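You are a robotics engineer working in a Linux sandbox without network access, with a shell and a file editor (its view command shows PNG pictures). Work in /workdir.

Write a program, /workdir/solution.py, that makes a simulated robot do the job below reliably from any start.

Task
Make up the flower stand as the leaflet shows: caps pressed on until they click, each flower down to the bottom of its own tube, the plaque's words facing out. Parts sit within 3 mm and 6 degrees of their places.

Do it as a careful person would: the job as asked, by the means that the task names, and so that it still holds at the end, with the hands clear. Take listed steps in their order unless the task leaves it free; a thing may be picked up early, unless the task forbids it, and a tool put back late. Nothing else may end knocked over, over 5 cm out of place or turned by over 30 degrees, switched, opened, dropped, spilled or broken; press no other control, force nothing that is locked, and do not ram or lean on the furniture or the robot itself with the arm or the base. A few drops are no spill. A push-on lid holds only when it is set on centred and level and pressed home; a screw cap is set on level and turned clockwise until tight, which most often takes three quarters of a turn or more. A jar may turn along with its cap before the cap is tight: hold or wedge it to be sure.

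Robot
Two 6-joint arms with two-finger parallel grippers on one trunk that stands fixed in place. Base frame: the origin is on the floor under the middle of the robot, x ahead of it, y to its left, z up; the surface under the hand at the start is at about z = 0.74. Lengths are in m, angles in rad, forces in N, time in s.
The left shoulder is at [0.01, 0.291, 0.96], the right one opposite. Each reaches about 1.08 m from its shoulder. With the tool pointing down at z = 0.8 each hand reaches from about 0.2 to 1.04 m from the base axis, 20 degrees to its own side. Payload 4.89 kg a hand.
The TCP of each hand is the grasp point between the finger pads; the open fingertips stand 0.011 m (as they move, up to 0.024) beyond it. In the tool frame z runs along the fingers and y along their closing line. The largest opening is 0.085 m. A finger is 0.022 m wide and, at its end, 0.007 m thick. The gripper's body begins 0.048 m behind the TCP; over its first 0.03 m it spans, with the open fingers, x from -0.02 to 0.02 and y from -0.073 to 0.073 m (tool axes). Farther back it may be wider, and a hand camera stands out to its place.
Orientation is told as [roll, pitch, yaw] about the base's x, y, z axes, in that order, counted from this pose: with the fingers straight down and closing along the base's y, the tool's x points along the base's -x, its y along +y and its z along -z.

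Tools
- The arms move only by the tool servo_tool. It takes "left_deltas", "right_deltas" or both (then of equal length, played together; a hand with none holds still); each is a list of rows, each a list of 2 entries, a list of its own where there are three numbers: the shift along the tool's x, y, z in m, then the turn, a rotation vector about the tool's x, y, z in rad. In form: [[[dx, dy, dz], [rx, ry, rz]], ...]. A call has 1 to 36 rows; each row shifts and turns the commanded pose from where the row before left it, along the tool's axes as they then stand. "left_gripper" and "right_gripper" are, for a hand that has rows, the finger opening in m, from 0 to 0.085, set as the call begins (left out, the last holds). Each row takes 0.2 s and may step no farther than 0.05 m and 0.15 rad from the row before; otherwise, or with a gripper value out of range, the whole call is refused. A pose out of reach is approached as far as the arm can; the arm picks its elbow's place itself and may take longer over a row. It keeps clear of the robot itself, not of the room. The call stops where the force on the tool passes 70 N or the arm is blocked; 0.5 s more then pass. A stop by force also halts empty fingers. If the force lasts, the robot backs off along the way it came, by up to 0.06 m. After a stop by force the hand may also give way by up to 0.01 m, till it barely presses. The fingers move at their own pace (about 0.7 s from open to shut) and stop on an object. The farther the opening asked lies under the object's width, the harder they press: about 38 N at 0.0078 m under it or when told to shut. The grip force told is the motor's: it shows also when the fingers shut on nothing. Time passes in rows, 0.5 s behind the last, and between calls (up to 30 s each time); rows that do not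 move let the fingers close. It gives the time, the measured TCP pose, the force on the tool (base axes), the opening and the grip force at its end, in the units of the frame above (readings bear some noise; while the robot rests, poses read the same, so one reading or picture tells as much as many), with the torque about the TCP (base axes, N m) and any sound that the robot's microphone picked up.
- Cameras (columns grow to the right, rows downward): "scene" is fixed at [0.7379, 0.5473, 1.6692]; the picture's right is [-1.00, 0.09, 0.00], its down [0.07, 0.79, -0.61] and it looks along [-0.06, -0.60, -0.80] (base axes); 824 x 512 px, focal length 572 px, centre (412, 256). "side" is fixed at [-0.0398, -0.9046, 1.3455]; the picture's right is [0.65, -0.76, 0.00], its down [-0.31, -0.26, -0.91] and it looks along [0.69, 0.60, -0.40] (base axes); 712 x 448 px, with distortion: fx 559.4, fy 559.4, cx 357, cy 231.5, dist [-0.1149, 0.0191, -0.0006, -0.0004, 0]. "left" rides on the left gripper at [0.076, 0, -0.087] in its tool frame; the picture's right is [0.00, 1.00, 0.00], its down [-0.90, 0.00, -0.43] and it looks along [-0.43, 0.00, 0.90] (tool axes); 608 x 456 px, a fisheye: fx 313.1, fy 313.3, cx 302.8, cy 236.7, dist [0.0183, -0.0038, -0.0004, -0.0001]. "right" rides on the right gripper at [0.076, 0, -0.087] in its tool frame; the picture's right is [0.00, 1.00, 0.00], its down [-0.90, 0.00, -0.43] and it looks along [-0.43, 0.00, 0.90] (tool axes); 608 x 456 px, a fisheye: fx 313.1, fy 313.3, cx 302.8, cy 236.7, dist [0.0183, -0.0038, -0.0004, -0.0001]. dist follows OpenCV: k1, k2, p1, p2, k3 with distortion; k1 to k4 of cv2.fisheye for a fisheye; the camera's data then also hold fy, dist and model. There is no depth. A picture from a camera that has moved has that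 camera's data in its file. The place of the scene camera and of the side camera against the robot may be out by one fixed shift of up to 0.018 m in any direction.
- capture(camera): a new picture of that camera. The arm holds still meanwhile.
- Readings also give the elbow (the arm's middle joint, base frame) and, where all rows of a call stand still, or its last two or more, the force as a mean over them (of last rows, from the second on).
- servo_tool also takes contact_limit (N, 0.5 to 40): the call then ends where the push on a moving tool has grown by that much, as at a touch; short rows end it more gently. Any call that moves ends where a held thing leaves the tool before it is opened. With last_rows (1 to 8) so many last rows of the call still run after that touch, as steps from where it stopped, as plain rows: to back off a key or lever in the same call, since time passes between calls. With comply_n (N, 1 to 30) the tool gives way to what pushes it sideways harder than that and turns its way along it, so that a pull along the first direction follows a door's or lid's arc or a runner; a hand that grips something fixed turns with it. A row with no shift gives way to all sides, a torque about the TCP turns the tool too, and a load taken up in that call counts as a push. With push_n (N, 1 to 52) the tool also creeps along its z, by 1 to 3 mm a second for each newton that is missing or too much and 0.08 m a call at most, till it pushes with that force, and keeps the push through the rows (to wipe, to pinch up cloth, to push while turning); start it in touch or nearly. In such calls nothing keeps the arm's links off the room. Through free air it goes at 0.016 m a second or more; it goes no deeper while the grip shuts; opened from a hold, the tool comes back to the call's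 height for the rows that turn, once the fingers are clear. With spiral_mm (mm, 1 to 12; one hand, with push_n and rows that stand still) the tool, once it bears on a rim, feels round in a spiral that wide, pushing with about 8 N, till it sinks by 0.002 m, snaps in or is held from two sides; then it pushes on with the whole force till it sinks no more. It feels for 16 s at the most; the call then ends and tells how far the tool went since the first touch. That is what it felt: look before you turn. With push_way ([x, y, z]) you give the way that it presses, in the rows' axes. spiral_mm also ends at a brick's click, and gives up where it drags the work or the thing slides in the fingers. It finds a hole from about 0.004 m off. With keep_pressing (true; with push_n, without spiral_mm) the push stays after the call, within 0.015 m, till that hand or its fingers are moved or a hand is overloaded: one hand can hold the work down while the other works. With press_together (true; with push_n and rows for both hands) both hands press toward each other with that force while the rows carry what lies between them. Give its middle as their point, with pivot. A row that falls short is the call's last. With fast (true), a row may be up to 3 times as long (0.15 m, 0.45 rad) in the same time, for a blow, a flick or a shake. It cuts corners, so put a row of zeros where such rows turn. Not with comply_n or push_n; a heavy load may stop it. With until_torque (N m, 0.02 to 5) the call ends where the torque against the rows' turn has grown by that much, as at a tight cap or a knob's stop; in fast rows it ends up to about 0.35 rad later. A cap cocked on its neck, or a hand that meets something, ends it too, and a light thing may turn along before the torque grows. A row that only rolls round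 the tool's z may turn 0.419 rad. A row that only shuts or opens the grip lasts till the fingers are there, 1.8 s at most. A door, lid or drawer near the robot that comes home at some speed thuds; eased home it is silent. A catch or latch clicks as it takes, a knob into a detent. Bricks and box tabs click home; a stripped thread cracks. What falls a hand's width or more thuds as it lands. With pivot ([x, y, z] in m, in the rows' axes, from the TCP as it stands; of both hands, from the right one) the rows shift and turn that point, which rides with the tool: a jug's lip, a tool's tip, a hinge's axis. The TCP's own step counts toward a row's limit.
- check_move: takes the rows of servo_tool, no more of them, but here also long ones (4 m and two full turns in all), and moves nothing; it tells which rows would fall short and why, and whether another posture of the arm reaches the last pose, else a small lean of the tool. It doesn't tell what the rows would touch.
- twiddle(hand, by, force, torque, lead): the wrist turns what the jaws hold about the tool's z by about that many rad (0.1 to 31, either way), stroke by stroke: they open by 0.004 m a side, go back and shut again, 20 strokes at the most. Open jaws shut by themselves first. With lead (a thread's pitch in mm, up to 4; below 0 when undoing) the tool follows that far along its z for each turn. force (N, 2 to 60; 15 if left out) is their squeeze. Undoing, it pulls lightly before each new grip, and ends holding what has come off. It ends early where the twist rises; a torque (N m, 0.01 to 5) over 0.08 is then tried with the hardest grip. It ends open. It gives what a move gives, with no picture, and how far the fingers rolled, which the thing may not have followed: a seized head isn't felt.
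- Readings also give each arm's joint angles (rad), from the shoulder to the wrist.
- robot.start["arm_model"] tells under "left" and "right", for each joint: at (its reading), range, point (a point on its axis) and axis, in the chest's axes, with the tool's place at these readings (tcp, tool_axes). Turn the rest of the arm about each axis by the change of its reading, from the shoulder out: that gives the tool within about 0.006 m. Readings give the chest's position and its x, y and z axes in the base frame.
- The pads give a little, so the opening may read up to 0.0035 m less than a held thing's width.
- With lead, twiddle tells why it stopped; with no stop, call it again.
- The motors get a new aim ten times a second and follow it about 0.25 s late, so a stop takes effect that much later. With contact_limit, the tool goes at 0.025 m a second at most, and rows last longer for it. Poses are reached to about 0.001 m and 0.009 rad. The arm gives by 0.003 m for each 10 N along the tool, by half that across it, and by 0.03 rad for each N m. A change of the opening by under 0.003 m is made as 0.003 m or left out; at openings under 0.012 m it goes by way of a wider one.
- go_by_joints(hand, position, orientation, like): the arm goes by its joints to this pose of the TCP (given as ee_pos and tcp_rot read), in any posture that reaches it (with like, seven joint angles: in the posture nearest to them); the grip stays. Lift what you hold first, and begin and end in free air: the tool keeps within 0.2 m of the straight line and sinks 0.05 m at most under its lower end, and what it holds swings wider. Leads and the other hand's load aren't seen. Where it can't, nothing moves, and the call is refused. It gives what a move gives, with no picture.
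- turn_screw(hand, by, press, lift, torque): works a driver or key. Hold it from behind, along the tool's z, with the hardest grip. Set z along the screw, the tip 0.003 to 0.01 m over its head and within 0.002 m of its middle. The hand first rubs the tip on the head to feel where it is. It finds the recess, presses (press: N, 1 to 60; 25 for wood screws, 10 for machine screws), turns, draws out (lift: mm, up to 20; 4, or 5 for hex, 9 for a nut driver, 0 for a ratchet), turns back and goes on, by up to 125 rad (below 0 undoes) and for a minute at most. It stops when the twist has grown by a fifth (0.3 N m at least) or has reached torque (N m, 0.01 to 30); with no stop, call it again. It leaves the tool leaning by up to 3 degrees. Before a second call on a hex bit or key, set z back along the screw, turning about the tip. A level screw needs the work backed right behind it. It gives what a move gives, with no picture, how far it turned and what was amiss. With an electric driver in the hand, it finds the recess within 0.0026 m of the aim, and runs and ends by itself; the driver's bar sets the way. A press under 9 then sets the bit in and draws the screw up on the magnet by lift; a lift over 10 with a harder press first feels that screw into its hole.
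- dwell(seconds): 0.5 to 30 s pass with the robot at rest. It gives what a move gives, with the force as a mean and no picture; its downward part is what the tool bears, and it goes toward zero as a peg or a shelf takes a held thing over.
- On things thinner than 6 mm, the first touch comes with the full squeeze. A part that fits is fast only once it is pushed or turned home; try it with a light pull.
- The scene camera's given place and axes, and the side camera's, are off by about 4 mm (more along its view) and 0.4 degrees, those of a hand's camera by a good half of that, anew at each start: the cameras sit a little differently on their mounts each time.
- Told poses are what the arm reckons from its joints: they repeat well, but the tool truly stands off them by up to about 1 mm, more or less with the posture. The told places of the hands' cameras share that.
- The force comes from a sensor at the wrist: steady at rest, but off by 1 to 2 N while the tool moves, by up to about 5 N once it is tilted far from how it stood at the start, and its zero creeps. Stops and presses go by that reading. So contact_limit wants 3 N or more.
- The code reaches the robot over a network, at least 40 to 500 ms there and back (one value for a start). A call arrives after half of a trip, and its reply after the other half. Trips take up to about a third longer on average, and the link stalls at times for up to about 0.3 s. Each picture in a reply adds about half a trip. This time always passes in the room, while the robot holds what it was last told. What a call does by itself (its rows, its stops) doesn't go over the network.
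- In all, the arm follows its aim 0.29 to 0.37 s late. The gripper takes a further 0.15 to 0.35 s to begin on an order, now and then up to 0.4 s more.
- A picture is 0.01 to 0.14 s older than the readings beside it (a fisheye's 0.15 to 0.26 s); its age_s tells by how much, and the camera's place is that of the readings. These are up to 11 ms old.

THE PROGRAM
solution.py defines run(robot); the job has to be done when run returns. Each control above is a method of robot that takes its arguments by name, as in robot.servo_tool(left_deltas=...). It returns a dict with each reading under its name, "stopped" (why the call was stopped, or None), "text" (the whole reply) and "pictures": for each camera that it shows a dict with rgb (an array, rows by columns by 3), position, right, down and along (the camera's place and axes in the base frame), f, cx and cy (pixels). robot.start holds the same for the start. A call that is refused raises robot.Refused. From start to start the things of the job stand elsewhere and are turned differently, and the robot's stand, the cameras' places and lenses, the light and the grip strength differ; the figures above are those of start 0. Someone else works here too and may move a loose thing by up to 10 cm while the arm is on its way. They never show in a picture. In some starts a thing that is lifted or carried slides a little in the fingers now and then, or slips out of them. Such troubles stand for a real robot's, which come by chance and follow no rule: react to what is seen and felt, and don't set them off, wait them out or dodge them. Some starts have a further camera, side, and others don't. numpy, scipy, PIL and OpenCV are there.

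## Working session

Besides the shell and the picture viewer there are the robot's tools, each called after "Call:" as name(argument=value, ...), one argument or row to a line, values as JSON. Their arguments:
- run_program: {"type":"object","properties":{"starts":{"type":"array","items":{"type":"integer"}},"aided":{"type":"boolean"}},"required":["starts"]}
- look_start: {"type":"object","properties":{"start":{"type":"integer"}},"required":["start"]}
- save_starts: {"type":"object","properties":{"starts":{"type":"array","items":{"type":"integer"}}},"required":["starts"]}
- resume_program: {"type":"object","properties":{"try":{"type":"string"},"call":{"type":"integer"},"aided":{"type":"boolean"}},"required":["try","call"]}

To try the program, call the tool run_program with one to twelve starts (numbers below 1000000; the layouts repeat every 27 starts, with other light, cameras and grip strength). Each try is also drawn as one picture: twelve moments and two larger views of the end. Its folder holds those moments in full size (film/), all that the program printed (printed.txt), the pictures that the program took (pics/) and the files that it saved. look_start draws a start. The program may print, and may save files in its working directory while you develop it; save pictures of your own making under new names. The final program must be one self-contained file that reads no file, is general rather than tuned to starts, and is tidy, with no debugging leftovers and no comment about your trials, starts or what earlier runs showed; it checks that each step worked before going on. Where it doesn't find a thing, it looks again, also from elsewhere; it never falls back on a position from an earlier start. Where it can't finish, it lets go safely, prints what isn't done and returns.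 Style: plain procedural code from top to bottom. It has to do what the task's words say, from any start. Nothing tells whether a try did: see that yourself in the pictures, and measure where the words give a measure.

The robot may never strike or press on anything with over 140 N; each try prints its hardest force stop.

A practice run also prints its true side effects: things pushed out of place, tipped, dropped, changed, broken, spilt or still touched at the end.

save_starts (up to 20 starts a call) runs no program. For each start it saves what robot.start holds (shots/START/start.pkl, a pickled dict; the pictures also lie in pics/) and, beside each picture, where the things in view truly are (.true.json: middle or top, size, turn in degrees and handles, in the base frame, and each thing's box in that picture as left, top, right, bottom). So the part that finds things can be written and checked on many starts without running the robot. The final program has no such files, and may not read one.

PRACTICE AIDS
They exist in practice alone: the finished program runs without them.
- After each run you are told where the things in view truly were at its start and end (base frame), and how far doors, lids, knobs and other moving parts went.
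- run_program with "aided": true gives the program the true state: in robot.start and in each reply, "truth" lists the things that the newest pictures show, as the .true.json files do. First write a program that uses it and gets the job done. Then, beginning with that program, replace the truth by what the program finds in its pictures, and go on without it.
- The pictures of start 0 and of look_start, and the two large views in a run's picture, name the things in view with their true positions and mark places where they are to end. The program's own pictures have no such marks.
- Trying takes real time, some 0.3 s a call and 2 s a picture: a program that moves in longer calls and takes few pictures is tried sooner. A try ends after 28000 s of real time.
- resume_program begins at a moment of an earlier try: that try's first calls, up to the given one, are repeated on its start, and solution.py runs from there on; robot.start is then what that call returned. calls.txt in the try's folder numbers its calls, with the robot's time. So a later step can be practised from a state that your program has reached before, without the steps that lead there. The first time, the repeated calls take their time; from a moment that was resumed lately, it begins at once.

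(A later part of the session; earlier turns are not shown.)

```bash
cd /workdir; cat src/d_survey.py src/f_stock.py
```

```text
# ------------------------------------------------------------------ what stands where

CELL = 0.005
CORNER = np.array([0.2, -0.85, TABLE + CELL / 2])
CELLS = (210, 330, 42)
VOTED = ('paper', 'slate', 'walnut', 'warm', 'glass', 'rubber', 'stem', 'ink', *FLOWERS)
LEAFLET_SLOPE = 0.522
LEAST_MERIT = {'leaflet': 0.1, 'tube': 0.11, 'post': 0.3, 'holder': 0.3, **dict.fromkeys(FLOWERS, 0.4)}


def cells_round(centre, radius):
    """A slice of the survey's grid round a place, and the places of its cells."""
    low = np.clip((np.asarray(centre[:2]) - radius - CORNER[:2]) // CELL, 0, np.subtract(CELLS[:2], 1)).astype(int)
    high = np.clip((np.asarray(centre[:2]) + radius - CORNER[:2]) // CELL + 1, low + 1, CELLS[:2]).astype(int)
    cut = np.s_[low[0]:high[0], low[1]:high[1], 0:CELLS[2]]
    axes = [np.float32(index * CELL + first) for index, first in zip(np.ogrid[cut], CORNER)]
    return cut, np.stack(np.broadcast_arrays(*axes), -1)


def carve(view, radius):
    """Marks the cells that this view shows to be empty: a colour tells how high its thing can be at the most.

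    Gives the cells' slice, their pixels, which of them the leaflet leaves in sight, and which are empty.
    """
    ceiling = np.full(view['colours'].shape, 255, np.uint8)
    for colour, millimetres in (('warm', 62), ('grey', 0), ('table', 0)):
        ceiling[colour_mask(view, colour) > 0] = millimetres
    ceiling = cv2.dilate(cv2.medianBlur(ceiling, 3), np.ones((5, 5)))
    eye, rays = camera_pose(view)[:3, 3], coarse_rays(view)[0]
    depth = first_hit(eye, eye + rays.reshape(-1, 3), solids_of(screens())).reshape(rays.shape[:2]).astype(np.float32)
    cut, cells = cells_round(eye, radius)
    uv = project(view, cells)
    in_sight = norm(cells - eye.astype(np.float32)) < sample(cv2.erode(depth, np.ones((3, 3))), (uv - 1.5) / 4, False) + 0.005
    empty = in_sight & (255 - sample(255 - ceiling, uv, False) < (cells[..., 2] - TABLE) * 1000)
    S['empty'][cut] |= empty
    return cut, uv, in_sight, empty


def tally(views):
    """For each cell and colour, the percentage of the views that show the colour there."""
    S['empty'], seen, doubt = np.zeros(CELLS, bool), np.zeros(CELLS, np.uint8), np.ones(CELLS, np.float32)
    votes = S['votes'] = {colour: np.zeros(CELLS, np.uint8) for colour in VOTED}
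    for view in views:
        cut, uv, in_sight, empty = carve(view, 0.45)
        thick = sum(cv2.dilate(colour_mask(view, thin), np.ones((3, 3))) * np.uint16(BIT[thin]) for thin in ('stem', 'ink'))
        colours = sample(view['colours'] | thick, uv, False) * in_sight
        seen[cut] += colours & BIT['usable'] > 0
        doubt[cut][empty & (colours > 0)] = 0.3
        for colour in VOTED:
            votes[colour][cut] += colours & BIT[colour] > 0
    weight = 100 * np.float32(seen > 1) / (seen + 1)
    for colour, count in votes.items():
        count[:] = np.rint(count * weight * (1 if colour in ('paper', 'slate', 'stem', 'ink') else doubt))
    broad = ndimage.maximum_filter(ndimage.minimum_filter(votes['glass'], 9), 31)  # green furniture is no tube
    votes['glass'] -= np.minimum(votes['glass'], broad)
    votes['paper'][:CELLS[0] // 3] = 0  # nor is the floor round the robot a leaflet
    S['seen'] = seen


def mean_vote(colour, points, turns, spots):
    """The mean share of the votes at the points, for each of many ways to turn and place them."""
    out = []
    for k in range(0, len(spots), 1000):
        places = (turns[k:k + 1000] @ points.T + (spots[k:k + 1000] - CORNER)[..., None]).swapaxes(0, 1) / CELL
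        out.append(ndimage.map_coordinates(S['votes'][colour], places, np.float32, order=1, mode='nearest').mean(1) / 100)
    return np.concatenate(out)


def forget(kind, T, margin=0.006):
    """Takes a part that is accounted for out of the votes."""
    cut, cells = cells_round(T[:3, 3], 0.26)
    votes = S['votes'][SHAPES[kind]['colour']][cut]
    live = votes > 0
    votes[live] *= box_distance(apply(inv(T), cells[live]), SHAPES[kind]['boxes']) > margin


def pattern(kind):
    """Points of a part where its colour is to be, and where not, with their weights. The first of them mark its bulk."""
    model, dice = SHAPES[kind], np.random.default_rng(0)
    boxes, colour = model['boxes'], model['colour']
    low, high = boxes[:, 0].min(0), boxes[:, 1].max(0)
    if kind in FLOWERS:
        stem = np.linspace(0.004, boxes[1, 1, 2], 30)[:, None] * UP
        aside = stem + 0.014 * np.tile([EX, EY, -EX, -EY, unit(EX + EY)], (6, 1))
        bloom = boxes[2].mean(0) + dice.uniform(-0.3, 0.3, (20, 3)) * (boxes[2, 1] - boxes[2, 0])
        return [(kind, bloom, 1.0), ('stem', stem, 1.0), ('stem', aside, -1.0)]
    if kind == 'leaflet':
        (rest, height), = resting_poses(kind)
        foot = dice.uniform((-0.24, -0.1, CELL / 2), (0.24, 0.02, CELL / 2), (400, 3))
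        covered = (np.abs(foot[:, 0]) < 0.21) & (foot[:, 1] > -0.07)
        foot = apply(inv(shift(z=height) @ rest), foot)
        return [(colour, foot[covered], 1.0), (colour, foot[~covered], -1.0)]
    if kind == 'words':
        return [(colour, WORDS, 1.0), (colour, WORDS + 0.012 * np.tile([EY, UP, -EY, -UP], (4, 1)), -0.8)]
    inside = dice.permutation(box_points(boxes, 0.004 if norm(high - low) < 0.2 else 0.008, False))[:90]
    around = dice.uniform(low - 0.014, high + 0.014, (3000, 3))
    return [(colour, inside, 1.0), (colour, around[box_distance(around, boxes) > 0.006][:150], -0.8)]


def resting_poses(kind):
    """The ways in which a part may rest: each a turn, and the heights of its origin over the table."""
    side, edge, level = turn(y=np.pi / 2), turn(x=np.pi / 2), np.eye(4)
    ways = {'base': [(level, 0.024)], 'holder': [(level, 0.032)], 'leaflet': [(turn(x=-LEAFLET_SLOPE), 0.142)],
            'rail': [(level, 0.006), (edge, 0.024)], 'post': [(level, 0.0405), (side, 0.009), (edge, 0.024)],
            'plaque': [(edge, 0.0015), (inv(edge), 0.0015)],
            'tube': [(level, 0.0655), (level, 0.0575), (side, 0.0125)], 'cap': [(level, 0.007), (side, 0.0155)]}
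    return ways.get(kind, [])


def search(kind, rest, height, dice, passed=()):
    """The pose at which the votes fit a part best, and how well: near one way of resting, or with none anywhere.

    The places of the passed poses are left out.
    """
    terms, askew = pattern(kind), rest is None
    votes, pivot = S['votes'][terms[0][0]], terms[0][1].mean(0)
    if askew:
        votes = ndimage.uniform_filter(votes, 3, np.float32)
        for T in passed:
            votes[cells_round(apply(T, pivot), 0.04)[0]] = 0
    else:
        level = int(np.clip((height + rest[2, :3] @ pivot) / CELL, 0, 12))
        votes = votes[:, :, level:level + 1]
    cells = np.argwhere(votes > max(15, (0.7 if askew else 0.4) * votes.max()))
    if not len(cells):
        return 0.0, None
    count = 20000 if askew else 3000
    spots = cells[dice.integers(len(cells), size=count)] * CELL + CORNER
    if askew:
        turns = Rotation.from_quat(dice.normal(size=(count, 4))).as_matrix()
    else:
        span = 0.3 if kind == 'leaflet' else np.pi  # the leaflet faces the robot
        turns = Rotation.from_euler('z', dice.uniform(-span, span, count) - np.pi / 2).as_matrix() @ rest[:3, :3]
        spots[:, 2] = TABLE + height + rest[2, :3] @ pivot
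    size, corners = np.ptp(SHAPES[kind]['skin'], axis=0).max(), box_points(SHAPES[kind]['boxes'], 1.0) - pivot
    for spread in np.geomspace(0.012, 0.0015, 12):
        score = sum(weight * mean_vote(colour, points - pivot, turns, spots) for colour, points, weight in terms)
        over_table = spots[:, 2] + (turns[:, 2] @ corners.T).min(1) - TABLE
        score -= 10 * np.abs(over_table - np.clip(over_table, -0.004 if kind in ('plaque', 'words') else -0.015, 0.13))
        order = np.argsort(-score)[:30]
        best = score[order[0]], frame(spots[order[0]], turns[order[0], :, 2], turns[order[0], :, 1]) @ shift(*-pivot)
        order = np.tile(order, 20)
        noise = dice.normal(0, spread, (len(order), 6)) * [1, 1, askew, askew / size, askew / size, 1.5 / size]
        noise[:30] = 0
        spots, turns = spots[order] + noise[:, :3], Rotation.from_rotvec(noise[:, 3:]).as_matrix() @ turns[order]
    return best


def nearest_views(views, place, count=5):
    """The nearest of the views that show a place."""
    solids = solids_of(screens())
    views = [view for view in views if shows(view, 'usable', place) and not hidden(camera_pose(view)[:3, 3], place[None], solids)]
    return sorted(views, key=lambda view: norm(camera_pose(view)[:3, 3] - place))[:count]


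def freedom(kind, distance, turning):
    """How far a fit may move a part. Heavy things stay level, and a round part is not turned about its own axis."""
    if kind in ('base', 'holder', 'block'):
        return [distance, distance, 0.0003, 0.0005, 0.0005, turning]
    return [distance] * 3 + [turning, turning, 1e-6 if SHAPES[kind]['barrel'] else turning]


def solids_of(things):
    return [(thing['T'], SHAPES[thing['kind']]['boxes']) for thing in things if thing['kind'] != 'tube']


def find(kind, views):
    """The likeliest pose of a part that is not yet accounted for, or None."""
    least = LEAST_MERIT.get(kind, 0.2)
    dice, best, passed = np.random.default_rng(0), (least, None), []
    anywhere = [] if kind in ('holder', 'leaflet') else [(None, None)] * 4
    for rest, height in resting_poses(kind) + anywhere:
        if rest is None and best[0] > (1.5 if kind == 'tube' else 2) * least:
            break
        score, T = search(kind, rest, height, dice, passed[1:])
        near = nearest_views(views, apply(T, SHAPES[kind]['boxes'][0].mean(0))) if score > 0.08 else []
        passed += [T] if rest is None and T is not None else []
        if near:
            T = T @ turn(x=np.pi * (kind == 'tube' and T[2, 2] < 0))  # the votes do not tell a tube's ends apart
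            T, support = fit(kind, T, near, freedom(kind, 0.005, 0.1), (10, 6, 4), (2, 1.5), solids_of(S['things']))
            merit = score * support * (0.85 if rest is None else 1)
            S.setdefault('dbg', []).append((kind, rest is None, round(float(score), 2), round(support, 2), T))
            best = max(best, (merit, T), key=lambda item: item[0])
    return best[1]


def level_frame(kind, T):
    """The pose, for a round part turned about its own axis so that its y is level."""
    if not SHAPES[kind]['barrel']:
        return T
    return frame(T[:3, 3], T[:3, 2], np.cross(UP, T[:3, 2]) if abs(T[2, 2]) < 0.95 else EY)


def account_for(kind, T, slot=None):
    """Enters a thing in the list; from now on its model stands for it among the obstacles."""
    thing = dict(kind=kind, T=level_frame(kind, T), slot=slot)
    S['things'].append(thing)
    forget(kind, T)
    cut, cells = cells_round(T[:3, 3], 0.26)
    footprint = cKDTree(apply(T, SHAPES[kind]['skin'])[:, :2])
    S['empty'][cut] |= (footprint.query(cells[:, :, 0, :2], distance_upper_bound=0.009)[0] < 1)[..., None]
    return thing


def loose(kind):
    return [thing for thing in S['things'] if thing['kind'] == kind and thing['slot'] is None]


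def screens():
    return loose('leaflet') + loose('backdrop')


def in_slot(slot):
    return next((thing for thing in S['things'] if thing['slot'] == slot), None)


def base_pose():
    return loose('base')[0]['T']


def seat(slot):
    return base_pose() @ shift(*SLOTS[slot][1])


def drop_from_list(thing):
    S['things'] = [other for other in S['things'] if other is not thing]


# ------------------------------------------------------------------ taking stock

def sweep_table():
    """Pictures of the whole table from both hands."""
    for hand in HANDS:
        if S['things']:
            park(hand)
        open_wide(hand)
    spots = [(0.44, 0.47, 0.0), (0.65, 0.49, 0.0), (0.84, 0.48, 0.1), (0.81, 0.17, 0.1), (0.63, 0.16, 0.0), (0.44, 0.16, 0.0)]
    views = []
    for x, y, lean in spots:
        goals = {hand: tool_pose((x, y * SIDE[hand], 1.07), 0.0, lean) for hand in HANDS}
        play({hand: sweep(hand, S['aim'][hand], T) + [T] for hand, T in goals.items()})
        views += [look(hand) for hand in HANDS]
    return views


def words_seen(T, views):
    """How much the views speak for the words on the plaque's front at this pose: red lines on cream, not bare wood."""
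    x, z = np.meshgrid(np.arange(-0.026, 0.026, 0.001), np.arange(-0.002, 0.02, 0.0005))
    face, total = apply(T, np.stack([x, np.full_like(x, -0.0015), z], -1)), 0.0
    for view in views:
        facing = unit(T[:3, 3] - camera_pose(view)[:3, 3]) @ T[:3, 1]
        if facing > 0.15 and shows(view, 'usable', face).all():
            red, green, blue = np.log(light_at(view, project(view, face)).mean(1) + 0.01).T
            total += facing * (np.ptp(red + blue - 2 * green) + 0.5 - np.median(red - blue))
    return total


def facing_front(T, views):
    """The plaque's pose, turned so that the words are on the upper half of its front. One that stands is taken to be upright."""
    poses = [T @ turn(*np.pi * axis) for axis in (0 * UP, UP, EX, EY)]
    return max((P for P in poses if P[2, 2] > -0.8), key=lambda P: words_seen(P, views))


def locate_base(views, known):
    """The base's pose, or None. It is sought at its place among the known things and anywhere; a bare base both ways round."""
    guesses = [thing['T'] for thing in known if thing['kind'] == 'base']
    fitted = [dict(thing, T=inv(guesses[0]) @ thing['T']) for thing in known if thing['slot'] is not None]
    T = search('base', *resting_poses('base')[0], np.random.default_rng(0))[1]
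    near = [] if T is None else nearest_views(views, T[:3, 3], 6)
    if near:
        T = fit('base', T, near, freedom('base', 0.005, 0.1), (10, 6, 4), ())[0]
        ways = [P for P in (T, T @ turn(z=np.pi)) if not fitted or P[:3, 0] @ guesses[0][:3, 0] > 0]
        guesses += [P @ shift(x, y) for P in ways for x in (0, -0.01, 0.01, -0.02, 0.02) for y in (0, -0.008)]
    best = (0.45, None)
    for T in guesses:
        near = nearest_views(views, T[:3, 3], 6)
        if near and (best[0] < 0.8 or not known):
            solids = solids_of([dict(thing, T=T @ thing['T']) for thing in fitted])
            T, support = fit('base', T, near, freedom('base', 0.004, 0.03), (), (8, 5, 3, 2), solids)
            best = max(best, (support, T), key=lambda item: item[0])
    print('  base found', round(best[0], 2))
    return best[1]


def list_leaflet(T, views):
    """Lists the leaflet, which stands on its level foot near the pose T, and what is behind it."""
    (rest, height), = resting_poses('leaflet')
    for shifts in ([0], [0], np.arange(-6, 7) * 0.015, [0]):
        T = max((fit('leaflet', T @ shift(x), views, freedom('leaflet', 0.004, 0.01), (), (8, 4, 2)) for x in shifts), key=lambda item: item[1])[0]
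        foot = apply(T, (0, 0, -0.157))
        T = at_height(frame(foot, UP, np.cross(UP, T[:3, 0])) @ rest @ shift(z=0.157), TABLE + height)
    account_for('leaflet', T)
    account_for('backdrop', frame(foot, UP, EX))


def list_fixtures(views):
    """Lists the leaflet, the base, the parts that are fitted to the base, and the plaque's holder if it is still in its place."""
    known = S['things']
    S['things'] = screens()
    tally(views)
    leaflet = S['things'][0]['T'] if S['things'] else find('leaflet', views)
    S['things'] = []
    if leaflet is not None:
        list_leaflet(leaflet, views)
    base = locate_base(views, known)
    if base is None:
        S['things'] = known or S['things']
        gather_obstacles()
        raise Trouble('the base was not found')
    old = next((thing['T'] for thing in known if thing['kind'] == 'base'), base)
    account_for('base', base)
    for thing in known:
        if thing['slot'] is not None:
            account_for(thing['kind'], base @ inv(old) @ thing['T'], thing['slot'])
        elif thing['kind'] == 'block' and (near := nearest_views(views, thing['T'][:3, 3])):
            T, support = fit('block', thing['T'], near, freedom('block', 0.003, 0.03), (), (6, 4, 2, 1.5))
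            print('  block', round(support, 2))
            if support > 0.5:
                account_for('block', T)


def missing(kind):
    """How many parts of a kind are not on the list."""
    return sum(entry[0] == kind for entry in SLOTS) - sum(thing['kind'] == kind for thing in S['things'])


def fit_fallen(guesses, views, rough=()):
    """Fits the plaque from each of the guesses, then from poses scattered round the best fit. Words in their place add to the support."""
    dice, sigma = np.random.default_rng(0), freedom('plaque', 0.005, 0.2)

    def fitted(guess, *reaches):
        T, support = fit('plaque', guess, views, sigma, *reaches, solids_of(screens()))
        return T, support + 0.5 * np.mean([shows(view, 'ink', apply(T, WORDS)) for view in views])

    best = max((fitted(T, rough, (8, 5, 3, 2, 1.5)) for T in guesses), key=lambda item: item[1])
    for _ in range(40):
        best = max(best, fitted(best[0] @ small(dice.normal(0, sigma)), (), (5, 3, 2, 1.5)), key=lambda item: item[1])
    return best


def find_fallen_plaque(views):
    """The pose of a plaque that is out of its holder, or None. It shows by its words, or as bare wood where there was none."""
    for colour, votes in S['scenery'].items():
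        S['votes'][colour] -= np.minimum(S['votes'][colour], votes)
    dice, best, passed = np.random.default_rng(0), (None, 0.66), {'words': [], 'plaque': []}
    for kind, middle, spin, rough in [('words', WORDS.mean(0), np.pi, ()), ('plaque', 0 * UP, np.pi / 2, (10, 5))] * 4:
        T = search(kind, None, None, dice, passed[kind])[1] if best[1] < 0.78 else None
        passed[kind] += [] if T is None else [T]
        near = [] if T is None else nearest_views(views, apply(T, middle))
        if len(near) > 2:
            guesses = [frame(apply(T, middle), UP, across) @ turn(x=-roll) @ turn(y=yaw) @ shift(*-middle)
                       for across in (np.cross(UP, T[:3, 0]), T[:3, 1]) for roll in np.arange(6) * np.pi / 6 for yaw in (0, spin)]
            best = max(best, fit_fallen(guesses, near, rough), key=lambda item: item[1])
            print('  seed', kind, round(best[1], 2))
    print('  fallen', round(best[1], 2))
    return best[0]


def list_plaque(views):
    """Lists the plaque and its holder. While the plaque is in it, notes where else its colours show."""
    T = None if loose('block') else find('holder', views)
    if T is not None:
        account_for('block', T)
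    for block in loose('block'):
        near = nearest_views(views, block['T'][:3, 3])
        T, support = fit('plaque', block['T'], near, freedom('plaque', 0.001, 0.01), (), (3, 2, 1.5), solids_of([block])) if near else (None, 0)
        print('  in holder', round(support, 2))
        if support > 0.47:
            account_for('plaque', facing_front(T, views))
            S['scenery'] = {colour: ndimage.maximum_filter(S['votes'][colour], 3) for colour in ('warm', 'ink')}
            return
    T = find_fallen_plaque(views)
    if T is not None:
        account_for('plaque', facing_front(T, views))


def take_stock(views):
    """Lists all that the views show."""
    list_fixtures(views)
    S['views'] = views
    for kind in filter(missing, PARTS):
        if kind == 'plaque':
            list_plaque(views)
            continue
        while missing(kind) and (T := find(kind, views)) is not None:
            account_for(kind, T)
    print('  missing', [kind for kind in PARTS if missing(kind)])
    for kind in filter(missing, FLOWERS):  # it may stand on its head, with a stem too thin to be carved out
        columns = ndimage.binary_dilation(ndimage.uniform_filter(S['votes'][kind][:, :, :10], 3).max(2) > 22, iterations=5)
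        S['empty'][columns], S['seen'][columns] = False, 2
    gather_obstacles()


def views_of_base(hand):
    """Pictures of the base from nearby, with the wrist turned three ways."""
    views = []
    park(OTHER[hand])
    for yaw in (-1.6, 0.0, 1.6):
        poses = [tool_pose(base_pose()[:3, 3] + (-back, 0.02 * SIDE[hand], up), yaw)
                 for up in (0.16, 0.2, 0.26) for back in (0.0, 0.04, 0.08)]
        T = next((T for T in poses if ease(hand, T) > 0.2 and room_gap(hand, T) > 0.018), None)
        if T is not None:
            travel(hand, T)
            views.append(look(hand))
    return views


def views_from_elsewhere(views):
    """Pictures of the places that the sweep shows badly: the far side of the table, behind the leaflet and round the base."""
    targets = [np.array([0.95, y, TABLE]) for y in (-0.55, -0.3, 0.3, 0.55)] + [apply(base_pose(), (0, y, -0.024)) for y in (-0.07, 0.07)]
    targets += [apply(thing['T'], (x, 0.1, 0)) for thing in loose('backdrop') for x in (-0.2, 0.2)]
    solids, more = solids_of(S['things']), []
    for target in sorted(targets * 2, key=lambda spot: (spot[1] > 0, abs(spot[1]))):
        sights = np.array([unit(camera_pose(view)[:3, 3] - target) for view in nearest_views(views + more, target, 8)] + [UP])

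        def rate(eye):
            sight = eye - target
            return 3 * norm(sight) + 2 * (sights @ unit(sight)).max() + 9 * hidden(eye, target[None] + 0.02 * UP, solids)[0]

        hand = 'left' if target[1] > 0 else 'right'
        park(OTHER[hand])
        path = viewpoint(hand, target, rate, (0.26, 0.33))
        if path and apart(path[-1], S['aim'][hand])[0] > 0.01:
            move(hand, path)
            more.append(look(hand))
    return more


def survey():
    """Looks the table over and lists what is on it. The first time, it also finds how the cameras sit."""
    views = sweep_table()
    if not S['calibrated']:
        list_fixtures(views)
        calibrate(views, base_pose())
        take_stock(views)
        views += views_of_base('left') + views_of_base('right')
        calibrate(views, base_pose())
        S['calibrated'] = True
    take_stock(views)
    if any(missing(kind) for kind in PARTS):
        take_stock(views + views_from_elsewhere(views))


def shift_stand(base):
    """Takes the base, and all that is fitted to it, to be at a new pose."""
    change = base @ inv(base_pose())
    for thing in S['things']:
        if thing['kind'] == 'base' or thing['slot'] is not None:
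            thing['T'] = change @ thing['T']


def find_base_again(hand):
    """Looks for the base round its last place with one hand, while the other holds a part."""
    views = []
    for dx, dy in ((-0.08, -0.1), (0.04, -0.1), (0.04, 0.1), (-0.08, 0.1)):
        T = raised(hand, tool_pose(base_pose()[:3, 3] + (dx, dy, 0)), 1.06)
        path = route(hand, T) if arms_gap(hand, T) > 0 else None
        if path:
            move(hand, path)
            views.append(look(hand))
    known = {key: S[key] for key in ('things', 'empty', 'seen')}
    S['things'] = screens()
    tally(views)
    base = locate_base(views, known['things'])
    S.update(known)
    if base is None:
        raise Trouble('the base was not found')
    shift_stand(base)
    gather_obstacles()
```

```bash
cd /workdir; cat src/e_motion.py
```

```text
# ------------------------------------------------------------------ moving

def reading(hand, name):
    return S['reading'][hand + '_' + name]


def measured(hand):
    T = shift(*reading(hand, 'ee_pos'))
    T[:3, :3] = Rotation.from_euler('xyz', reading(hand, 'tcp_rot')).as_matrix()
    return T @ DOWNWARD


def opening(hand):
    return min(WIDE, max(0.0, reading(hand, 'gripper_width')))


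def steps(A, B, step=0.045, turning=0.13):
    D = inv(A) @ B
    move = np.r_[D[:3, 3], rotvec(D)]
    count = max(1, math.ceil(max(norm(move[:3]) / step, norm(move[3:]) / turning) - 1e-6))
    return [A @ small(move * k / count) for k in range(1, count + 1)]


def sweep(hand, A, B):
    """Poses from A to B that turn the wrist the way round that stays within its range."""
    first, last = arm_solution(hand, A)[0][5], arm_solution(hand, B)[0][5]
    distance, lean = norm(B[:3, 3] - A[:3, 3]), rotvec(swing(A[:3, 2], B[:3, 2]))
    count = max(1, math.ceil(max(distance / 0.04, (norm(lean) + abs(last - first) + 2.5 * distance) / 0.14)))
    path = [A]
    for share in np.arange(1, count + 1) / count:
        T = placed(turn(*lean * share) @ A, A[:3, 3] + (B[:3, 3] - A[:3, 3]) * share)
        T = T @ turn(z=wrap(first + (last - first) * share - arm_solution(hand, T)[0][5]))
        path += steps(path[-1], T, 0.048, 0.145)
    return path[1:]


def row(A, B):
    D = inv(A) @ B
    return [D[:3, 3].tolist(), rotvec(D).tolist()]


def can_follow(hand, path):
    """Whether the robot's own check finds a path within the arm's reach and clear of the robot."""
    poses = [S['aim'][hand]] + path[::-(len(path) // 36 + 1)][::-1]
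    try:
        return not path or 'fall short' not in S['robot'].check_move(**{hand + '_deltas': list(map(row, poses, poses[1:]))})['text']
    except S['robot'].Refused:
        return False


def play(paths, grips=None, **options):
    """Moves the hands along their paths. Tells whether a touch that was asked for ended the move."""
    length = max(len(path) for path in paths.values())
    for first in range(0, length, 36):
        call, before = {}, dict(S['aim'])
        for hand, path in paths.items():
            call[hand + '_deltas'] = []
            for k in range(first, min(first + 36, length)):
                goal = path[min(k, len(path) - 1)]
                call[hand + '_deltas'].append(row(S['aim'][hand], goal))
                S['aim'][hand] = goal
            if grips and hand in grips:
                call[hand + '_gripper'] = float(grips[hand])
        try:
            S['reading'] = S['robot'].servo_tool(**call, **options)
        except S['robot'].Refused as refusal:
            S['aim'] = before
            raise Trouble('a move was refused: %s' % refusal)
        stopped = S['reading']['stopped'] or ''
        S['clicked'] |= any(sound in S['reading']['text'].partition('heard')[2] for sound in ('snap', 'click'))
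        if 'as much as was asked' in stopped:
            for hand in paths:
                way = unit(S['aim'][hand][:3, 3] - before[hand][:3, 3])
                S['aim'][hand] = shift(*way * (way @ (measured(hand) - before[hand])[:3, 3])) @ before[hand]
            return True
        if 'spiral_mm' in options and 'left the tool' not in stopped:
            S['aim'].update({hand: measured(hand) if stopped else placed(before[hand], measured(hand)[:3, 3]) for hand in paths})
        elif stopped:
            S['aim'].update({hand: measured(hand) for hand in paths})
            raise Trouble(stopped.split(';')[0])
    return False


def move(hand, path):
    """Follows a path through free air, and makes up for what the hand misses its end by."""
    goal = path[-1]
    for _ in range(3):
        play({hand: path + [goal]})
        distance, twist = apart(goal, measured(hand))
        if distance < 0.003 and twist < 0.014:
            return
        print('  short', round(distance * 1000, 1), round(twist * 1000), reading(hand, 'force'))
        if norm(reading(hand, 'force')) > 14:
            raise Trouble('the %s hand met something' % hand)
        S['aim'][hand] = measured(hand)
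        path = steps(S['aim'][hand], goal, 0.02)
    if distance > 0.02 or twist > 0.1:
        raise Trouble('the %s hand fell short of its aim' % hand)


def straight(hand, T, step=0.045):
    move(hand, steps(S['aim'][hand], T, step))


def feel(hand, way, limit, step=0.004):
    """Moves by the vector way until the push has grown by limit; tells whether it did."""
    return play({hand: steps(S['aim'][hand], shift(*way) @ S['aim'][hand], step)}, contact_limit=limit)


def set_grip(hand, width):
    play({hand: [S['aim'][hand]]}, {hand: width})


def open_wide(hand):
    if not S['held'][hand] and opening(hand) < WIDE - 0.005:
        set_grip(hand, WIDE)


def settle(hand, T, spots, tolerance):
    """Goes to T, and again until the tool's points spots are within tolerance of their places sideways."""
    path, at_rest = steps(S['aim'][hand], T, 0.02), np.array(reading(hand, 'force'))
    for _ in range(8):
        play({hand: path + [T]})
        if norm(reading(hand, 'force') - at_rest) > 8 or apart(T, measured(hand))[0] > 0.006:
            S['aim'][hand] = measured(hand)
            raise Trouble('the %s hand met something' % hand)
        miss = norm((apply(T, spots) - apply(measured(hand), spots))[..., :2]).max()
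        if miss < tolerance:
            return
        D = inv(T) @ measured(hand)
        S['aim'][hand] = T @ small(np.r_[D[:3, 3], rotvec(D)] * (0.25 if miss < 0.0008 else 0.8))
        path = [shift(0.002, 0.002, 0.002) @ T @ turn(0.013, 0.013, 0.013), T]
    if miss > 0.003:
        raise Trouble('the %s hand fell short of its aim' % hand)


# ------------------------------------------------------------------ keeping clear

def gather_obstacles(leave_out=None):
    """Collects points on all that stands on the table."""
    height = np.logical_and.accumulate(~S['empty'] & (S['seen'] > 1), axis=2).sum(2)
    level = np.arange(CELLS[2])
    skin = (level < height[..., None]) & (level >= ndimage.minimum_filter(height, 3)[..., None] - 1)
    points = [np.argwhere(skin) * CELL + CORNER]
    points += [apply(thing['T'], SHAPES[thing['kind']]['skin']) for thing in S['things'] if thing is not leave_out]
    S['obstacles'] = cKDTree(np.vstack(points))


def solid_gap(T, boxes):
    """The gap between posed boxes and the obstacles, up to 3 cm."""
    low, high = boxes[:, 0].min(0), boxes[:, 1].max(0)
    tree = S['obstacles']
    near = apply(inv(T), tree.data[tree.query_ball_point(apply(T, (low + high) / 2), norm(high - low) / 2 + 0.03)])
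    near = near[((near > low - 0.03) & (near < high + 0.03)).all(1)]
    return min(0.03, box_distance(near, boxes).min()) if len(near) else 0.03


def room_to_grip(T):
    """The gap round a hand at T whose fingers open and shut."""
    return min(solid_gap(T, hand_boxes(width)) for width in (0.0, 0.04, WIDE))


def lowest(T, boxes):
    return T[2, 3] + (boxes * T[2, :3]).min(1).sum(1).min()


def robot_solids(hand, T):
    """The hand at a pose, and what it holds."""
    solids = [(T, hand_boxes(opening(hand)))]
    if S['held'][hand]:
        solids.append((T @ S['held'][hand]['in_hand'], SHAPES[S['held'][hand]['kind']]['boxes']))
    return solids


def arm_gap(hand, T):
    """The gap between the arm's links and the table or the things on it."""
    points = arm_points(hand, T)
    return min(S['obstacles'].query(points, distance_upper_bound=0.12)[0].min(), points[:, 2].min() - TABLE) - 0.075


def rest_pose(hand):
    return tool_pose((0.34, 0.56 * SIDE[hand], 1.1))


def arms_gap(hand, T, there=None):
    """The gap between this arm at T and the other arm, as it stands or as it would with its tool there."""
    other = OTHER[hand]
    there = S['aim'][other] if there is None else there
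    mine, theirs = arm_points(hand, T), arm_points(other, there)
    gap = norm(mine[:, None] - theirs).min() - 0.15
    if norm(T[:3, 3] - there[:3, 3]) < 0.55:
        my_solids, their_solids = robot_solids(hand, T), robot_solids(other, there)
        skin = np.vstack([apply(P, box_points(boxes, 0.03)) for P, boxes in their_solids])
        for solids, points, radius in ((my_solids, theirs, 0.07), (their_solids, mine, 0.07), (my_solids, skin, 0.02)):
            gap = min([gap] + [box_distance(apply(inv(P), points), boxes).min() - radius for P, boxes in solids])
    return gap


def room_gap(hand, T):
    """The gap between the arm at T, with its load, and all else but the other arm."""
    return min([arm_gap(hand, T)] + [min(solid_gap(P, boxes), lowest(P, boxes) - TABLE) for P, boxes in robot_solids(hand, T)])


def raised(hand, T, z):
    """The pose at height z or more, drawn back towards the shoulder as far as the arm's reach needs."""
    T = at_height(T, max(z, T[2, 3]))
    back = unit((np.array([0.06, 0.42 * SIDE[hand], 0.0]) - T[:3, 3]) * (1, 1, 0))
    for _ in range(30):
        if arm_solution(hand, T)[1] > 0.015:
            break
        T = shift(*0.01 * back) @ T
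    return T


def ways_out(hand, T):
    """Poses from which the hand may rise: where it is, drawn back along its fingers, or if it is free, moved aside."""
    away = unit((T - S['aim'][OTHER[hand]])[:3, 3] * (1, 1, 0))
    aside = (away + 0.2 * UP, -EX, EY, -EY) if room_gap(hand, T) > 0.001 else ()
    return [T, T @ shift(z=-0.08)] + [shift(*0.1 * way) @ T for way in aside]


def climb_out(hand, T):
    """A path from a cramped pose up to free air, each step of it the best of some that are drawn at random."""
    dice, path = np.random.default_rng(0), [T]
    least, close = min(room_gap(hand, T), 0.004) - 0.001, min(arms_gap(hand, T), 0.0) - 0.006
    while len(path) < 40 and not all(room_gap(hand, P) > 0.014 for P in steps(path[-1], raised(hand, path[-1], 1.08), 0.02)):
        best = (-np.inf, path[-1])
        for _ in range(20):
            P = shift(*0.008 * unit(dice.normal(size=3))) @ path[-1] @ turn(*dice.normal(0, 0.025, 3))
            gap = room_gap(hand, P) if ease(hand, P) > -0.1 else -1
            merit = 0.5 * P[2, 3] - 0.5 * P[:3, 3] @ T[:3, 2] - 0.3 * P[0, 3] + 2 * min(gap, 0.02)
            if gap >= least and merit > best[0] and arms_gap(hand, P) >= close:
                best = (merit, P)
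        path.append(best[1])
    return path


def route(hand, B, lead=()):
    """A clear path to B, or None: along the poses of lead, then up, across and down, no higher than need be."""
    A, margin = lead[-1] if lead else S['aim'][hand], 0.015
    leaving, arriving = (min(room_gap(hand, T), margin) - 0.003 for T in (A, B))
    close = min(arms_gap(hand, A), 0.0) - 0.006
    verdicts = {}

    def leg(P, Q, least):
        key = P.tobytes() + Q.tobytes()
        if key not in verdicts:
            path = sweep(hand, P, Q) if apart(P, Q)[1] > 0.01 else steps(P, Q, 0.03)
            clear = all(ease(hand, T) > -0.1 and room_gap(hand, T) >= least and arms_gap(hand, T) >= close for T in path)
            verdicts[key] = path if clear else None
        return verdicts[key]

    floor = 0.93 if norm((A - B)[:2, 3]) > 0.2 else 0.0
    heights = max(A[2, 3], B[2, 3], floor) + np.array([0.0, 0.03, 0.06, 0.1, 0.15, 0.2, 0.26])
    heights = [max(min(A[2, 3], B[2, 3]), floor), *heights[heights < 1.26]]
    for detour, start, end, z in itertools.product((0.0, 0.12), ways_out(hand, A), ways_out(hand, B), heights):
        high = [raised(hand, start, z), raised(hand, end, z)]
        if detour:
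            high[1:1] = [shift(-detour, detour * SIDE[hand], 0) @ T for T in high]
        corners, path = [A, start, *high, end, B], list(lead)
        for P, Q, least in zip(corners, corners[1:], [leaving] * 2 + [margin - 0.003] * (len(high) - 1) + [arriving] * 2):
            part = leg(P, Q, least) if sum(apart(P, Q)) > 1e-5 else []
            if part is None:
                break
            path += part
        else:
            if can_follow(hand, path):
                return path
    return None


def winding_route(hand, B):
    """A clear path to B, or None, for when one of its ends is cramped."""
    back = climb_out(hand, B)
    path = route(hand, back[-1], climb_out(hand, S['aim'][hand]))
    return None if path is None else path + back[::-1]


def travel(hand, T):
    path = route(hand, T) if arms_gap(hand, T) > 0 else None
    if path is None:
        park(OTHER[hand])
        path = route(hand, T)
    if path is None:
        path = winding_route(hand, T)
    if path is None:
        raise Trouble('no clear way for the %s hand' % hand)
    move(hand, path or [T])


def park(hand, other_too=True):
    """Takes a hand to its resting place, high on its own side; if need be the other hand goes first."""
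    T = rest_pose(hand)
    if apart(S['aim'][hand], T)[0] < 0.01:
        return
    path = route(hand, T)
    if path is None and other_too:
        park(OTHER[hand], False)
        path = route(hand, T)
    if path is None:
        play({hand: climb_out(hand, S['aim'][hand])}, contact_limit=8)
        path = route(hand, T)
    if path is None:
        raise Trouble('no clear way back for the %s hand' % hand)
    move(hand, path)
    open_wide(hand)


# ------------------------------------------------------------------ looking

def look(hand):
    """Takes a picture with a hand's camera."""
    picture = S['robot'].capture(camera=hand)['pictures'][hand]
    tool = frame(picture['position'], picture['along'], picture['down']) @ inv(MOUNT)
    S['offsets'][hand].append(measured(hand)[:3, 3] - tool[:3, 3])
    tool = shift(*np.mean(S['offsets'][hand], 0)) @ tool
    other = OTHER[hand]
    return make_view(hand, picture, tool, [(tool, hand_boxes(opening(hand))[:-1]), (measured(other), hand_boxes(opening(other)))])


def viewpoint(hand, target, rate, distances, ahead=()):
    """A path to the best tool pose that has the target in the free part of the picture, or None.

    rate(eye) gives an eye point's cost. The poses ahead, which the other hand is to take, are kept clear.
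    """
    choices = []
    aside = MOUNT @ turn(x=0.15)
    for distance, rise, bearing in itertools.product(distances, (0.55, 0.75, 0.95, 1.15), np.arange(18) * np.pi / 9):
        sight = -np.array([math.cos(rise) * math.cos(bearing), math.cos(rise) * math.sin(bearing), math.sin(rise)])
        eye = target - distance * sight
        cost = rate(eye)
        for roll in np.arange(8) * np.pi / 4:
            T = frame(eye, sight, UP) @ turn(z=roll) @ inv(aside)
            lean = angle(T[:3, 2], -UP)
            if lean < 1.0:
                choices.append((cost + 0.3 * lean ** 2 + 0.03 * apart(T, S['aim'][hand])[1], T))
    for _, T in sorted(choices, key=lambda choice: choice[0]):
        if ease(hand, T) > 0.3 and all(arms_gap(hand, T, P) > 0.015 for P in (None, *ahead)) and room_gap(hand, T) > 0.018:
            path = route(hand, T)
            if path is not None:
                return path + [T]
    return None
```

```bash
cd /workdir; cat src/g_plan.py
```

```text
# ------------------------------------------------------------------ choosing a hold

def pinch(kind, width):
    """The opening at which the fingers come to rest on a part; a cap gives."""
    return 0.018 if kind == 'cap' else width


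def pinches(kind):
    """Where a part may be pinched: the closing direction, the width, the place, how far the fingertips pass it,
    the tool's angles to the part's axis in degrees, and a cost."""
    if kind in FLOWERS:
        stem, neck, _, width = FLOWERS[kind]
        ways = [(EY, 0.005, z * UP, 0.008, range(45, 160, 15), 0.2 + 3 * (stem - z)) for z in (0.02, 0.05, 0.08, 0.11)]
        for lean in range(50, 80, 5):
            slope, half = math.tan(math.radians(90 - lean)), 0.012 / math.sin(math.radians(lean))
            highest = min(neck - half - slope * width / 2 - 0.003, stem - half - 0.003)
            ways += [(EY, 0.005, (highest - back) * UP, 0.008, [lean], 0.0) for back in (0.0, 0.012, 0.026)]
        return ways
    return {'post': [(EX, 0.018, 0.014 * UP, 0.012, range(-90, 91, 15), 0.0), (EY, 0.048, 0.012 * UP, 0.012, range(-90, 91, 15), 0.15)],
            'plaque': [(EY, 0.003, 0.015 * UP, 0.011, range(-30, 31, 10), 0.0)]
            + [(EX, 0.07, z * UP, depth, (-90, 90), 1 + 20 * abs(z) - 50 * depth) for z in (-0.012, 0, 0.012) for depth in (0.0025, 0.007)]
            + [(UP, 0.052, x * EX, depth, (0, 180), 2 + 20 * abs(x) - 50 * depth) for x in (-0.018, 0, 0.018) for depth in (0.0025, 0.007)],
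            'rail': [(EY, 0.048, x * EX, 0.0045, range(-30, 31, 10), 8 * x) for x in (0.0, 0.031, 0.062)],
            'tube': [(EY, 0.025, 0.044 * UP, 0.011, range(-60, 61, 15), 0.0), (EY, 0.025, 0.02 * UP, 0.008, range(45, 140, 15), 0.2),
                     (EY, 0.025, -0.02 * UP, 0.008, range(45, 140, 15), 0.2)],
            'cap': [(EY, 0.031, 0 * UP, 0.0055, range(-180, 180, 15), 0.0)]}[kind]


def holds(kind):
    """Ways to hold a part: the tool's pose in the part's frame, the width between the fingers, and a cost."""
    out = []
    for (closing, width, place, depth, leans, cost), side in itertools.product(pinches(kind), (1, -1)):
        palm = hand_boxes(width)[4:]
        for lean in np.radians(leans):
            G = frame(place, -apply(turn(*closing * lean), EY if closing[2] else UP), side * closing) @ shift(z=depth - fingertip(pinch(kind, width)))
            if box_distance(apply(inv(G), SHAPES[kind]['skin']), palm).min() > 0.0015:
                out.append((G, width, cost))
    return out


def between_pads(thing, T, width):
    """Whether the pads, short of their rims, would close on the thing with the tool at T."""
    tip = fingertip(pinch(thing['kind'], width)) - (0.0015 if thing['kind'] == 'plaque' else 0.003)
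    space = np.array([[(-0.009, -width / 2 - 0.001, tip - 0.027), (0.009, width / 2 + 0.001, tip)]])
    return box_distance(apply(inv(T) @ thing['T'], SHAPES[thing['kind']]['skin']), space).min() < 0


def ranked(hand, poses, steepest):
    """The poses that the arm reaches, each with a cost, the cheapest first."""
    out = []
    for T in poses[-poses[:, 2, 2] > math.cos(steepest)]:
        comfort = ease(hand, T)
        if comfort > 0.05:
            out.append((angle(T[:3, 2], -UP) ** 2 + 0.5 * (1 - comfort) ** 2 + 0.02 * abs(arm_solution(hand, T)[0][5]), T))
    return sorted(out, key=lambda item: item[0])


def clearest(hand, choices, openings, rise, aslant=False):
    """The best of the ranked poses once the room round the open fingers counts: cost, pose, opening and the way out.

    The way out is upward or, where aslant allows it, back along the fingers.
    """
    best = (np.inf, None, None, None)
    for cost, T in choices:
        if cost >= best[0]:
            break
        for width in np.minimum(openings, WIDE) if arm_gap(hand, T) > 0.002 else ():
            boxes = hand_boxes(width)
            gap = min(solid_gap(T, boxes), lowest(T, boxes[-3:]) - TABLE - 0.005)
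            for way in (UP, -T[:3, 2])[:1 + aslant] if gap > 0.0015 else ():
                total = cost + 0.6 * max(0.0, 1 - gap / 0.012) ** 2 + 10 * (min(openings[0], WIDE) - width) + 0.3 * (way is not UP)
                out = [shift(*share * rise * way) @ T for share in (0.25, 0.5, 1.0)]
                if (total < best[0] and ease(hand, out[-1]) > 0 and all(solid_gap(P, boxes) > 0.0015 for P in out)
                        and arms_gap(hand, out[-1], rest_pose(OTHER[hand])) > 0.02):
                    best = (total, T, width, way)
    return best


def free_places(hand, kind):
    """Poses in which a part may be laid down where the table is clear and in the hand's easy reach."""
    spots = np.array([(x, y, TABLE + 0.01) for x in np.arange(0.38, 0.8, 0.03) for y in np.arange(-0.5, 0.5, 0.03)
                      if ease(hand, tool_pose((x, y, TABLE + 0.02))) > 0.3])
    room = S['obstacles'].query(spots)[0]
    merit = np.minimum(room, 0.15) - 0.1 * np.abs(spots[:, 0] - 0.55) - 0.05 * np.abs(spots[:, 1])
    middle, poses = SHAPES[kind]['skin'].mean(0) * (kind not in FLOWERS) + 0.1 * UP * (kind in FLOWERS), []
    for _ in range(4):
        spot = spots[np.argmax(merit)]
        merit[norm(spots - spot) < 0.16] = -1
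        for (rest, height), yaw in itertools.product(laying_poses(kind), np.arange(8) * np.pi / 4):
            T = turn(z=yaw) @ rest
            T = placed(T, np.r_[spot[:2] - apply(T, middle)[:2], TABLE + height])
            if solid_gap(T, SHAPES[kind]['boxes']) > 0.015:
                poses.append(T)
    return np.array(poses).reshape(-1, 4, 4)


def laying_poses(kind):
    """The ways in which a part is laid down. A cap that is let go on its rim, well tilted, drops the right way up."""
    if kind in FLOWERS:
        _, neck, length, width = FLOWERS[kind]
        return [(turn(y=np.pi / 2 - width / (neck + length)), 0.003)]
    if kind == 'cap':
        return [(np.eye(4), 0.007), (turn(y=0.7), 0.016)]
    return resting_poses(kind)[{'post': np.s_[:], 'plaque': np.s_[:], 'tube': np.s_[1:]}.get(kind, np.s_[:1])]


def shortfall(kind, G):
    """How far over its seat a part must be let go for the fingers to clear the cap; a flower slides down the rest."""
    return max(0.0, FLOWER_DEPTH + 0.003 - lowest(G, hand_boxes(0.005)[:2])) if kind in FLOWERS else 0.0


def blinding(hand, T):
    """A cost for leaving the other hand no view: this one reaches in from its side, or much as when it found none."""
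    return 0.4 * max(0.0, SIDE[hand] * T[1, 2]) ** 2 + sum(other == hand and P[:3, 2] @ T[:3, 2] > 0.8 for other, P in S['blind'])


def puts_for(hand, kind, G, slot, places):
    """The ranked tool poses that bring a part, held by G, into its slot, or else to one of the places."""
    alike = np.array(SHAPES[kind]['alike'])
    if slot is None:
        return ranked(hand, (places[:, None] @ alike @ G).reshape(-1, 4, 4), 1.25 if kind == 'cap' else 1.0)
    short = shortfall(kind, G)
    puts = ranked(hand, shift(z=short) @ seat(slot) @ alike @ G, 0.6 if kind == 'cap' else 1.4)
    puts = [(cost + 25 * short + blinding(hand, T), T) for cost, T in puts if short < 0.036]
    return sorted(puts, key=lambda item: item[0])


def best_put(hand, kind, puts, width, slot):
    if slot is None:
        puts = [(cost, T) for cost, T in puts if lowest(T, hand_boxes(pinch(kind, width))[:2]) > TABLE - 0.003]
    return clearest(hand, puts, [width + 0.012], 0.03 if slot is None else SLOTS[slot][2] + 0.02)[:2]


def repeats(hand, T):
    """How often a pick like this one has been repeated in the work on the present slot."""
    return max(0, sum(other == hand and norm((P - T)[:3, 3]) < 0.03 and P[:3, 1] @ T[:3, 1] > 0.9 for other, P in S['tried']) - 1)


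def plan_move(thing, slot, hands=HANDS):
    """The best hand and hold for taking a thing into a slot, or with no slot to a free place; None if there is none."""
    kind, alike = thing['kind'], np.array(SHAPES[thing['kind']]['alike'])
    gather_obstacles()
    places = {hand: free_places(hand, kind) if slot is None else None for hand in hands}
    gather_obstacles(thing)
    options, floor = [], TABLE + (-0.0005 if kind == 'plaque' else 0.0015)
    for G, width, cost in holds(kind):
        tips = hand_boxes(pinch(kind, width))[:2]
        poses = [shift(z=max(0.0, floor - lowest(T, tips))) @ T for T in thing['T'] @ alike @ G if T[2, 2] < -0.25]
        poses = np.array([T for T in poses if between_pads(thing, T, width)]).reshape(-1, 4, 4)
        for hand in hands:
            picks = sorted(((price + 0.3 * repeats(hand, T), T) for price, T in ranked(hand, poses, 1.3)), key=lambda item: item[0])
            puts = puts_for(hand, kind, G, slot, places[hand]) if picks else []
            if puts:
                options.append((cost + picks[0][0] + puts[0][0], cost, hand, width, picks, puts))
    best = None
    for bound, cost, hand, width, picks, puts in sorted(options, key=lambda option: option[0]):
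        if best and bound >= best['cost']:
            break
        pick_cost, pick, wide, way = clearest(hand, picks, [width + 0.024, width + 0.014, width + 0.007], 0.05, kind in (*FLOWERS, 'cap'))
        cost += pick_cost + (best_put(hand, kind, puts, width, slot)[0] if pick is not None else 0.0)
        if cost < (best['cost'] if best else np.inf):
            best = dict(cost=cost, hand=hand, pick=pick, width=width, opening=wide, way=way)
    gather_obstacles()
    return best


def plan_by_head(thing):
    """How to get at a flower's head from where the hand has most room; None if there is no way.

    The open fingers go round the head of a flower that lies; the shut fingers go over the head of one that stands on it.
    """
    _, neck, length, width = FLOWERS[thing['kind']]
    middle, stalk = apply(thing['T'], (neck + length) / 2 * UP), apply(thing['T'], np.linspace(0, neck, 30)[:, None] * UP)
    hand, dice = 'left' if middle[1] > 0 else 'right', np.random.default_rng(0)
    lies = abs(thing['T'][2, 2]) < 0.5
    wide, over = (width + 0.008, 0.0) if lies else (0.0, width / 2 + 0.011)
    boxes = hand_boxes(wide) - [0.08 * UP, 0 * UP]  # with the way in and out
    low, high = np.array([-1.9, 0.0, -4.0, 0.0, -0.005]), np.array([1.9, 1.3, 4.0, 0.01, 0.005])

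    def pose(heading, lean, roll, depth, aside):
        return tool_pose(middle, heading, lean) @ shift(-over, 0, depth - fingertip(wide)) @ turn(z=roll) @ shift(x=aside)

    def room(T):
        if ease(hand, T) < 0.1:
            return -1.0
        return min(solid_gap(T, boxes), arm_gap(hand, T), lowest(T, boxes) - TABLE - 0.003,
                   box_distance(apply(inv(T), stalk), boxes).min() - 0.004)

    def merit(choice):
        T = pose(*choice)
        return min(0.008, room(T)) + 0.6 * choice[3] - 0.3 * abs(choice[4]) - 0.006 * lies * abs(T[:3, 1] @ thing['T'][:3, 2])

    gather_obstacles(thing)
    choices = dice.uniform(low, high, (3000, 5))
    for spread in np.geomspace(0.04, 0.005, 8):
        best = np.array(sorted(choices, key=merit, reverse=True)[:15])
        choices = np.vstack([best, np.clip(np.tile(best, (15, 1)) + dice.normal(0, spread, (225, 5)) * (high - low), low, high)])
    pick = pose(*best[0])
    gap = room(pick)
    print('  head', round(gap * 1000, 1), np.degrees(best[0][:3]).round(), (best[0][3:] * 1000).round(1))
    gather_obstacles()
    return dict(cost=0.0, hand=hand, pick=pick, width=width, opening=wide, way=-pick[:3, 2]) if gap > -0.004 else None


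def plan_nudge(thing):
    """The hand and pose for setting shut fingertips on top of a part, and the way to slide it into the open; None if there is none."""
    T, boxes = thing['T'], SHAPES[thing['kind']]['boxes']
    inner = apply(T, box_points(0.4 * boxes[:1].mean(1) + 0.6 * boxes[:1], 0.015, False))
    eye = inner.mean(0) + 10 * UP
    spots = eye + (inner - eye) * first_hit(eye, inner, [(T, boxes)])[:, None]
    hand, options = 'left' if eye[1] > 0 else 'right', []
    gather_obstacles(thing)
    for heading in np.arange(16) * np.pi / 8:
        way = apply(turn(z=heading), 0.06 * EX)
        slides = [shift(*share * way) for share in (0.0, 0.3, 0.6, 1.0)]
        room = sum(solid_gap(D @ T, boxes) for D in slides) - 0.1 * norm((eye + way)[:2] - (0.6, 0))
        options.append((room, way, slides))
    plan = None
    for _, way, slides in sorted(options, key=lambda option: -option[0])[:4]:
        poses = np.array([tool_pose(spot + fingertip(0.0) * UP, yaw) for spot in spots for yaw in np.arange(8) * np.pi / 4])
        choices = [(cost + 10 * norm(np.cross((P[:3, 3] - inner.mean(0)) * (1, 1, 0), unit(way))), P) for cost, P in ranked(hand, poses, 0.1)
                   if all(solid_gap(D @ P, hand_boxes(0.0)) > 0.002 and ease(hand, D @ P) > 0 for D in slides)]
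        pose = clearest(hand, sorted(choices, key=lambda item: item[0]), [0.0], 0.05)[1]
        if pose is not None:
            plan = hand, pose, way
            break
    gather_obstacles()
    return plan


def plan_hand_over(hand):
    """Where a hand is to offer the plaque, low over the open table with its top edge up, and the other hand's hold on it."""
    other, in_hand, options = OTHER[hand], S['held'][hand]['in_hand'], []
    grips = [G for G, _, _ in holds('plaque') if G[2, 2] < -0.999]
    for x, y, z, heading, roll in itertools.product((0.45, 0.55, 0.65), np.arange(-0.2, 0.21, 0.1), (0.86, 0.92, 1.0), (0.3, 0.7, 1.1), (0, np.pi)):
        T = tool_pose((x, y, z), -SIDE[hand] * heading, 1.1) @ turn(z=roll)
        for G in grips if (T @ in_hand)[2, 2] > 0 else ():
            comfort = min(ease(hand, T), ease(other, T @ in_hand @ G), ease(other, T @ in_hand @ G @ shift(z=-0.1)))
            if comfort > 0.2:
                options.append((z - min(S['obstacles'].query((x, y, TABLE))[0], 0.1) - 0.05 * comfort, T, G))
    for _, T, G in sorted(options, key=lambda option: option[0]):
        take = T @ in_hand @ G
        if room_gap(hand, T) > 0.018 and room_gap(other, take) > 0.018 and arms_gap(other, take @ shift(z=-0.1), T) > 0.002:
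            return T, G
    raise Trouble('no room to pass the plaque over')


def plan_put(hand, slot):
    """The tool pose that brings the held part into a slot, or with no slot to a free place; None if there is none."""
    kind, in_hand, width = (S['held'][hand][key] for key in ('kind', 'in_hand', 'width'))
    puts = puts_for(hand, kind, inv(in_hand), slot, free_places(hand, kind) if slot is None else None)
    return best_put(hand, kind, puts, width, slot)[1]
```

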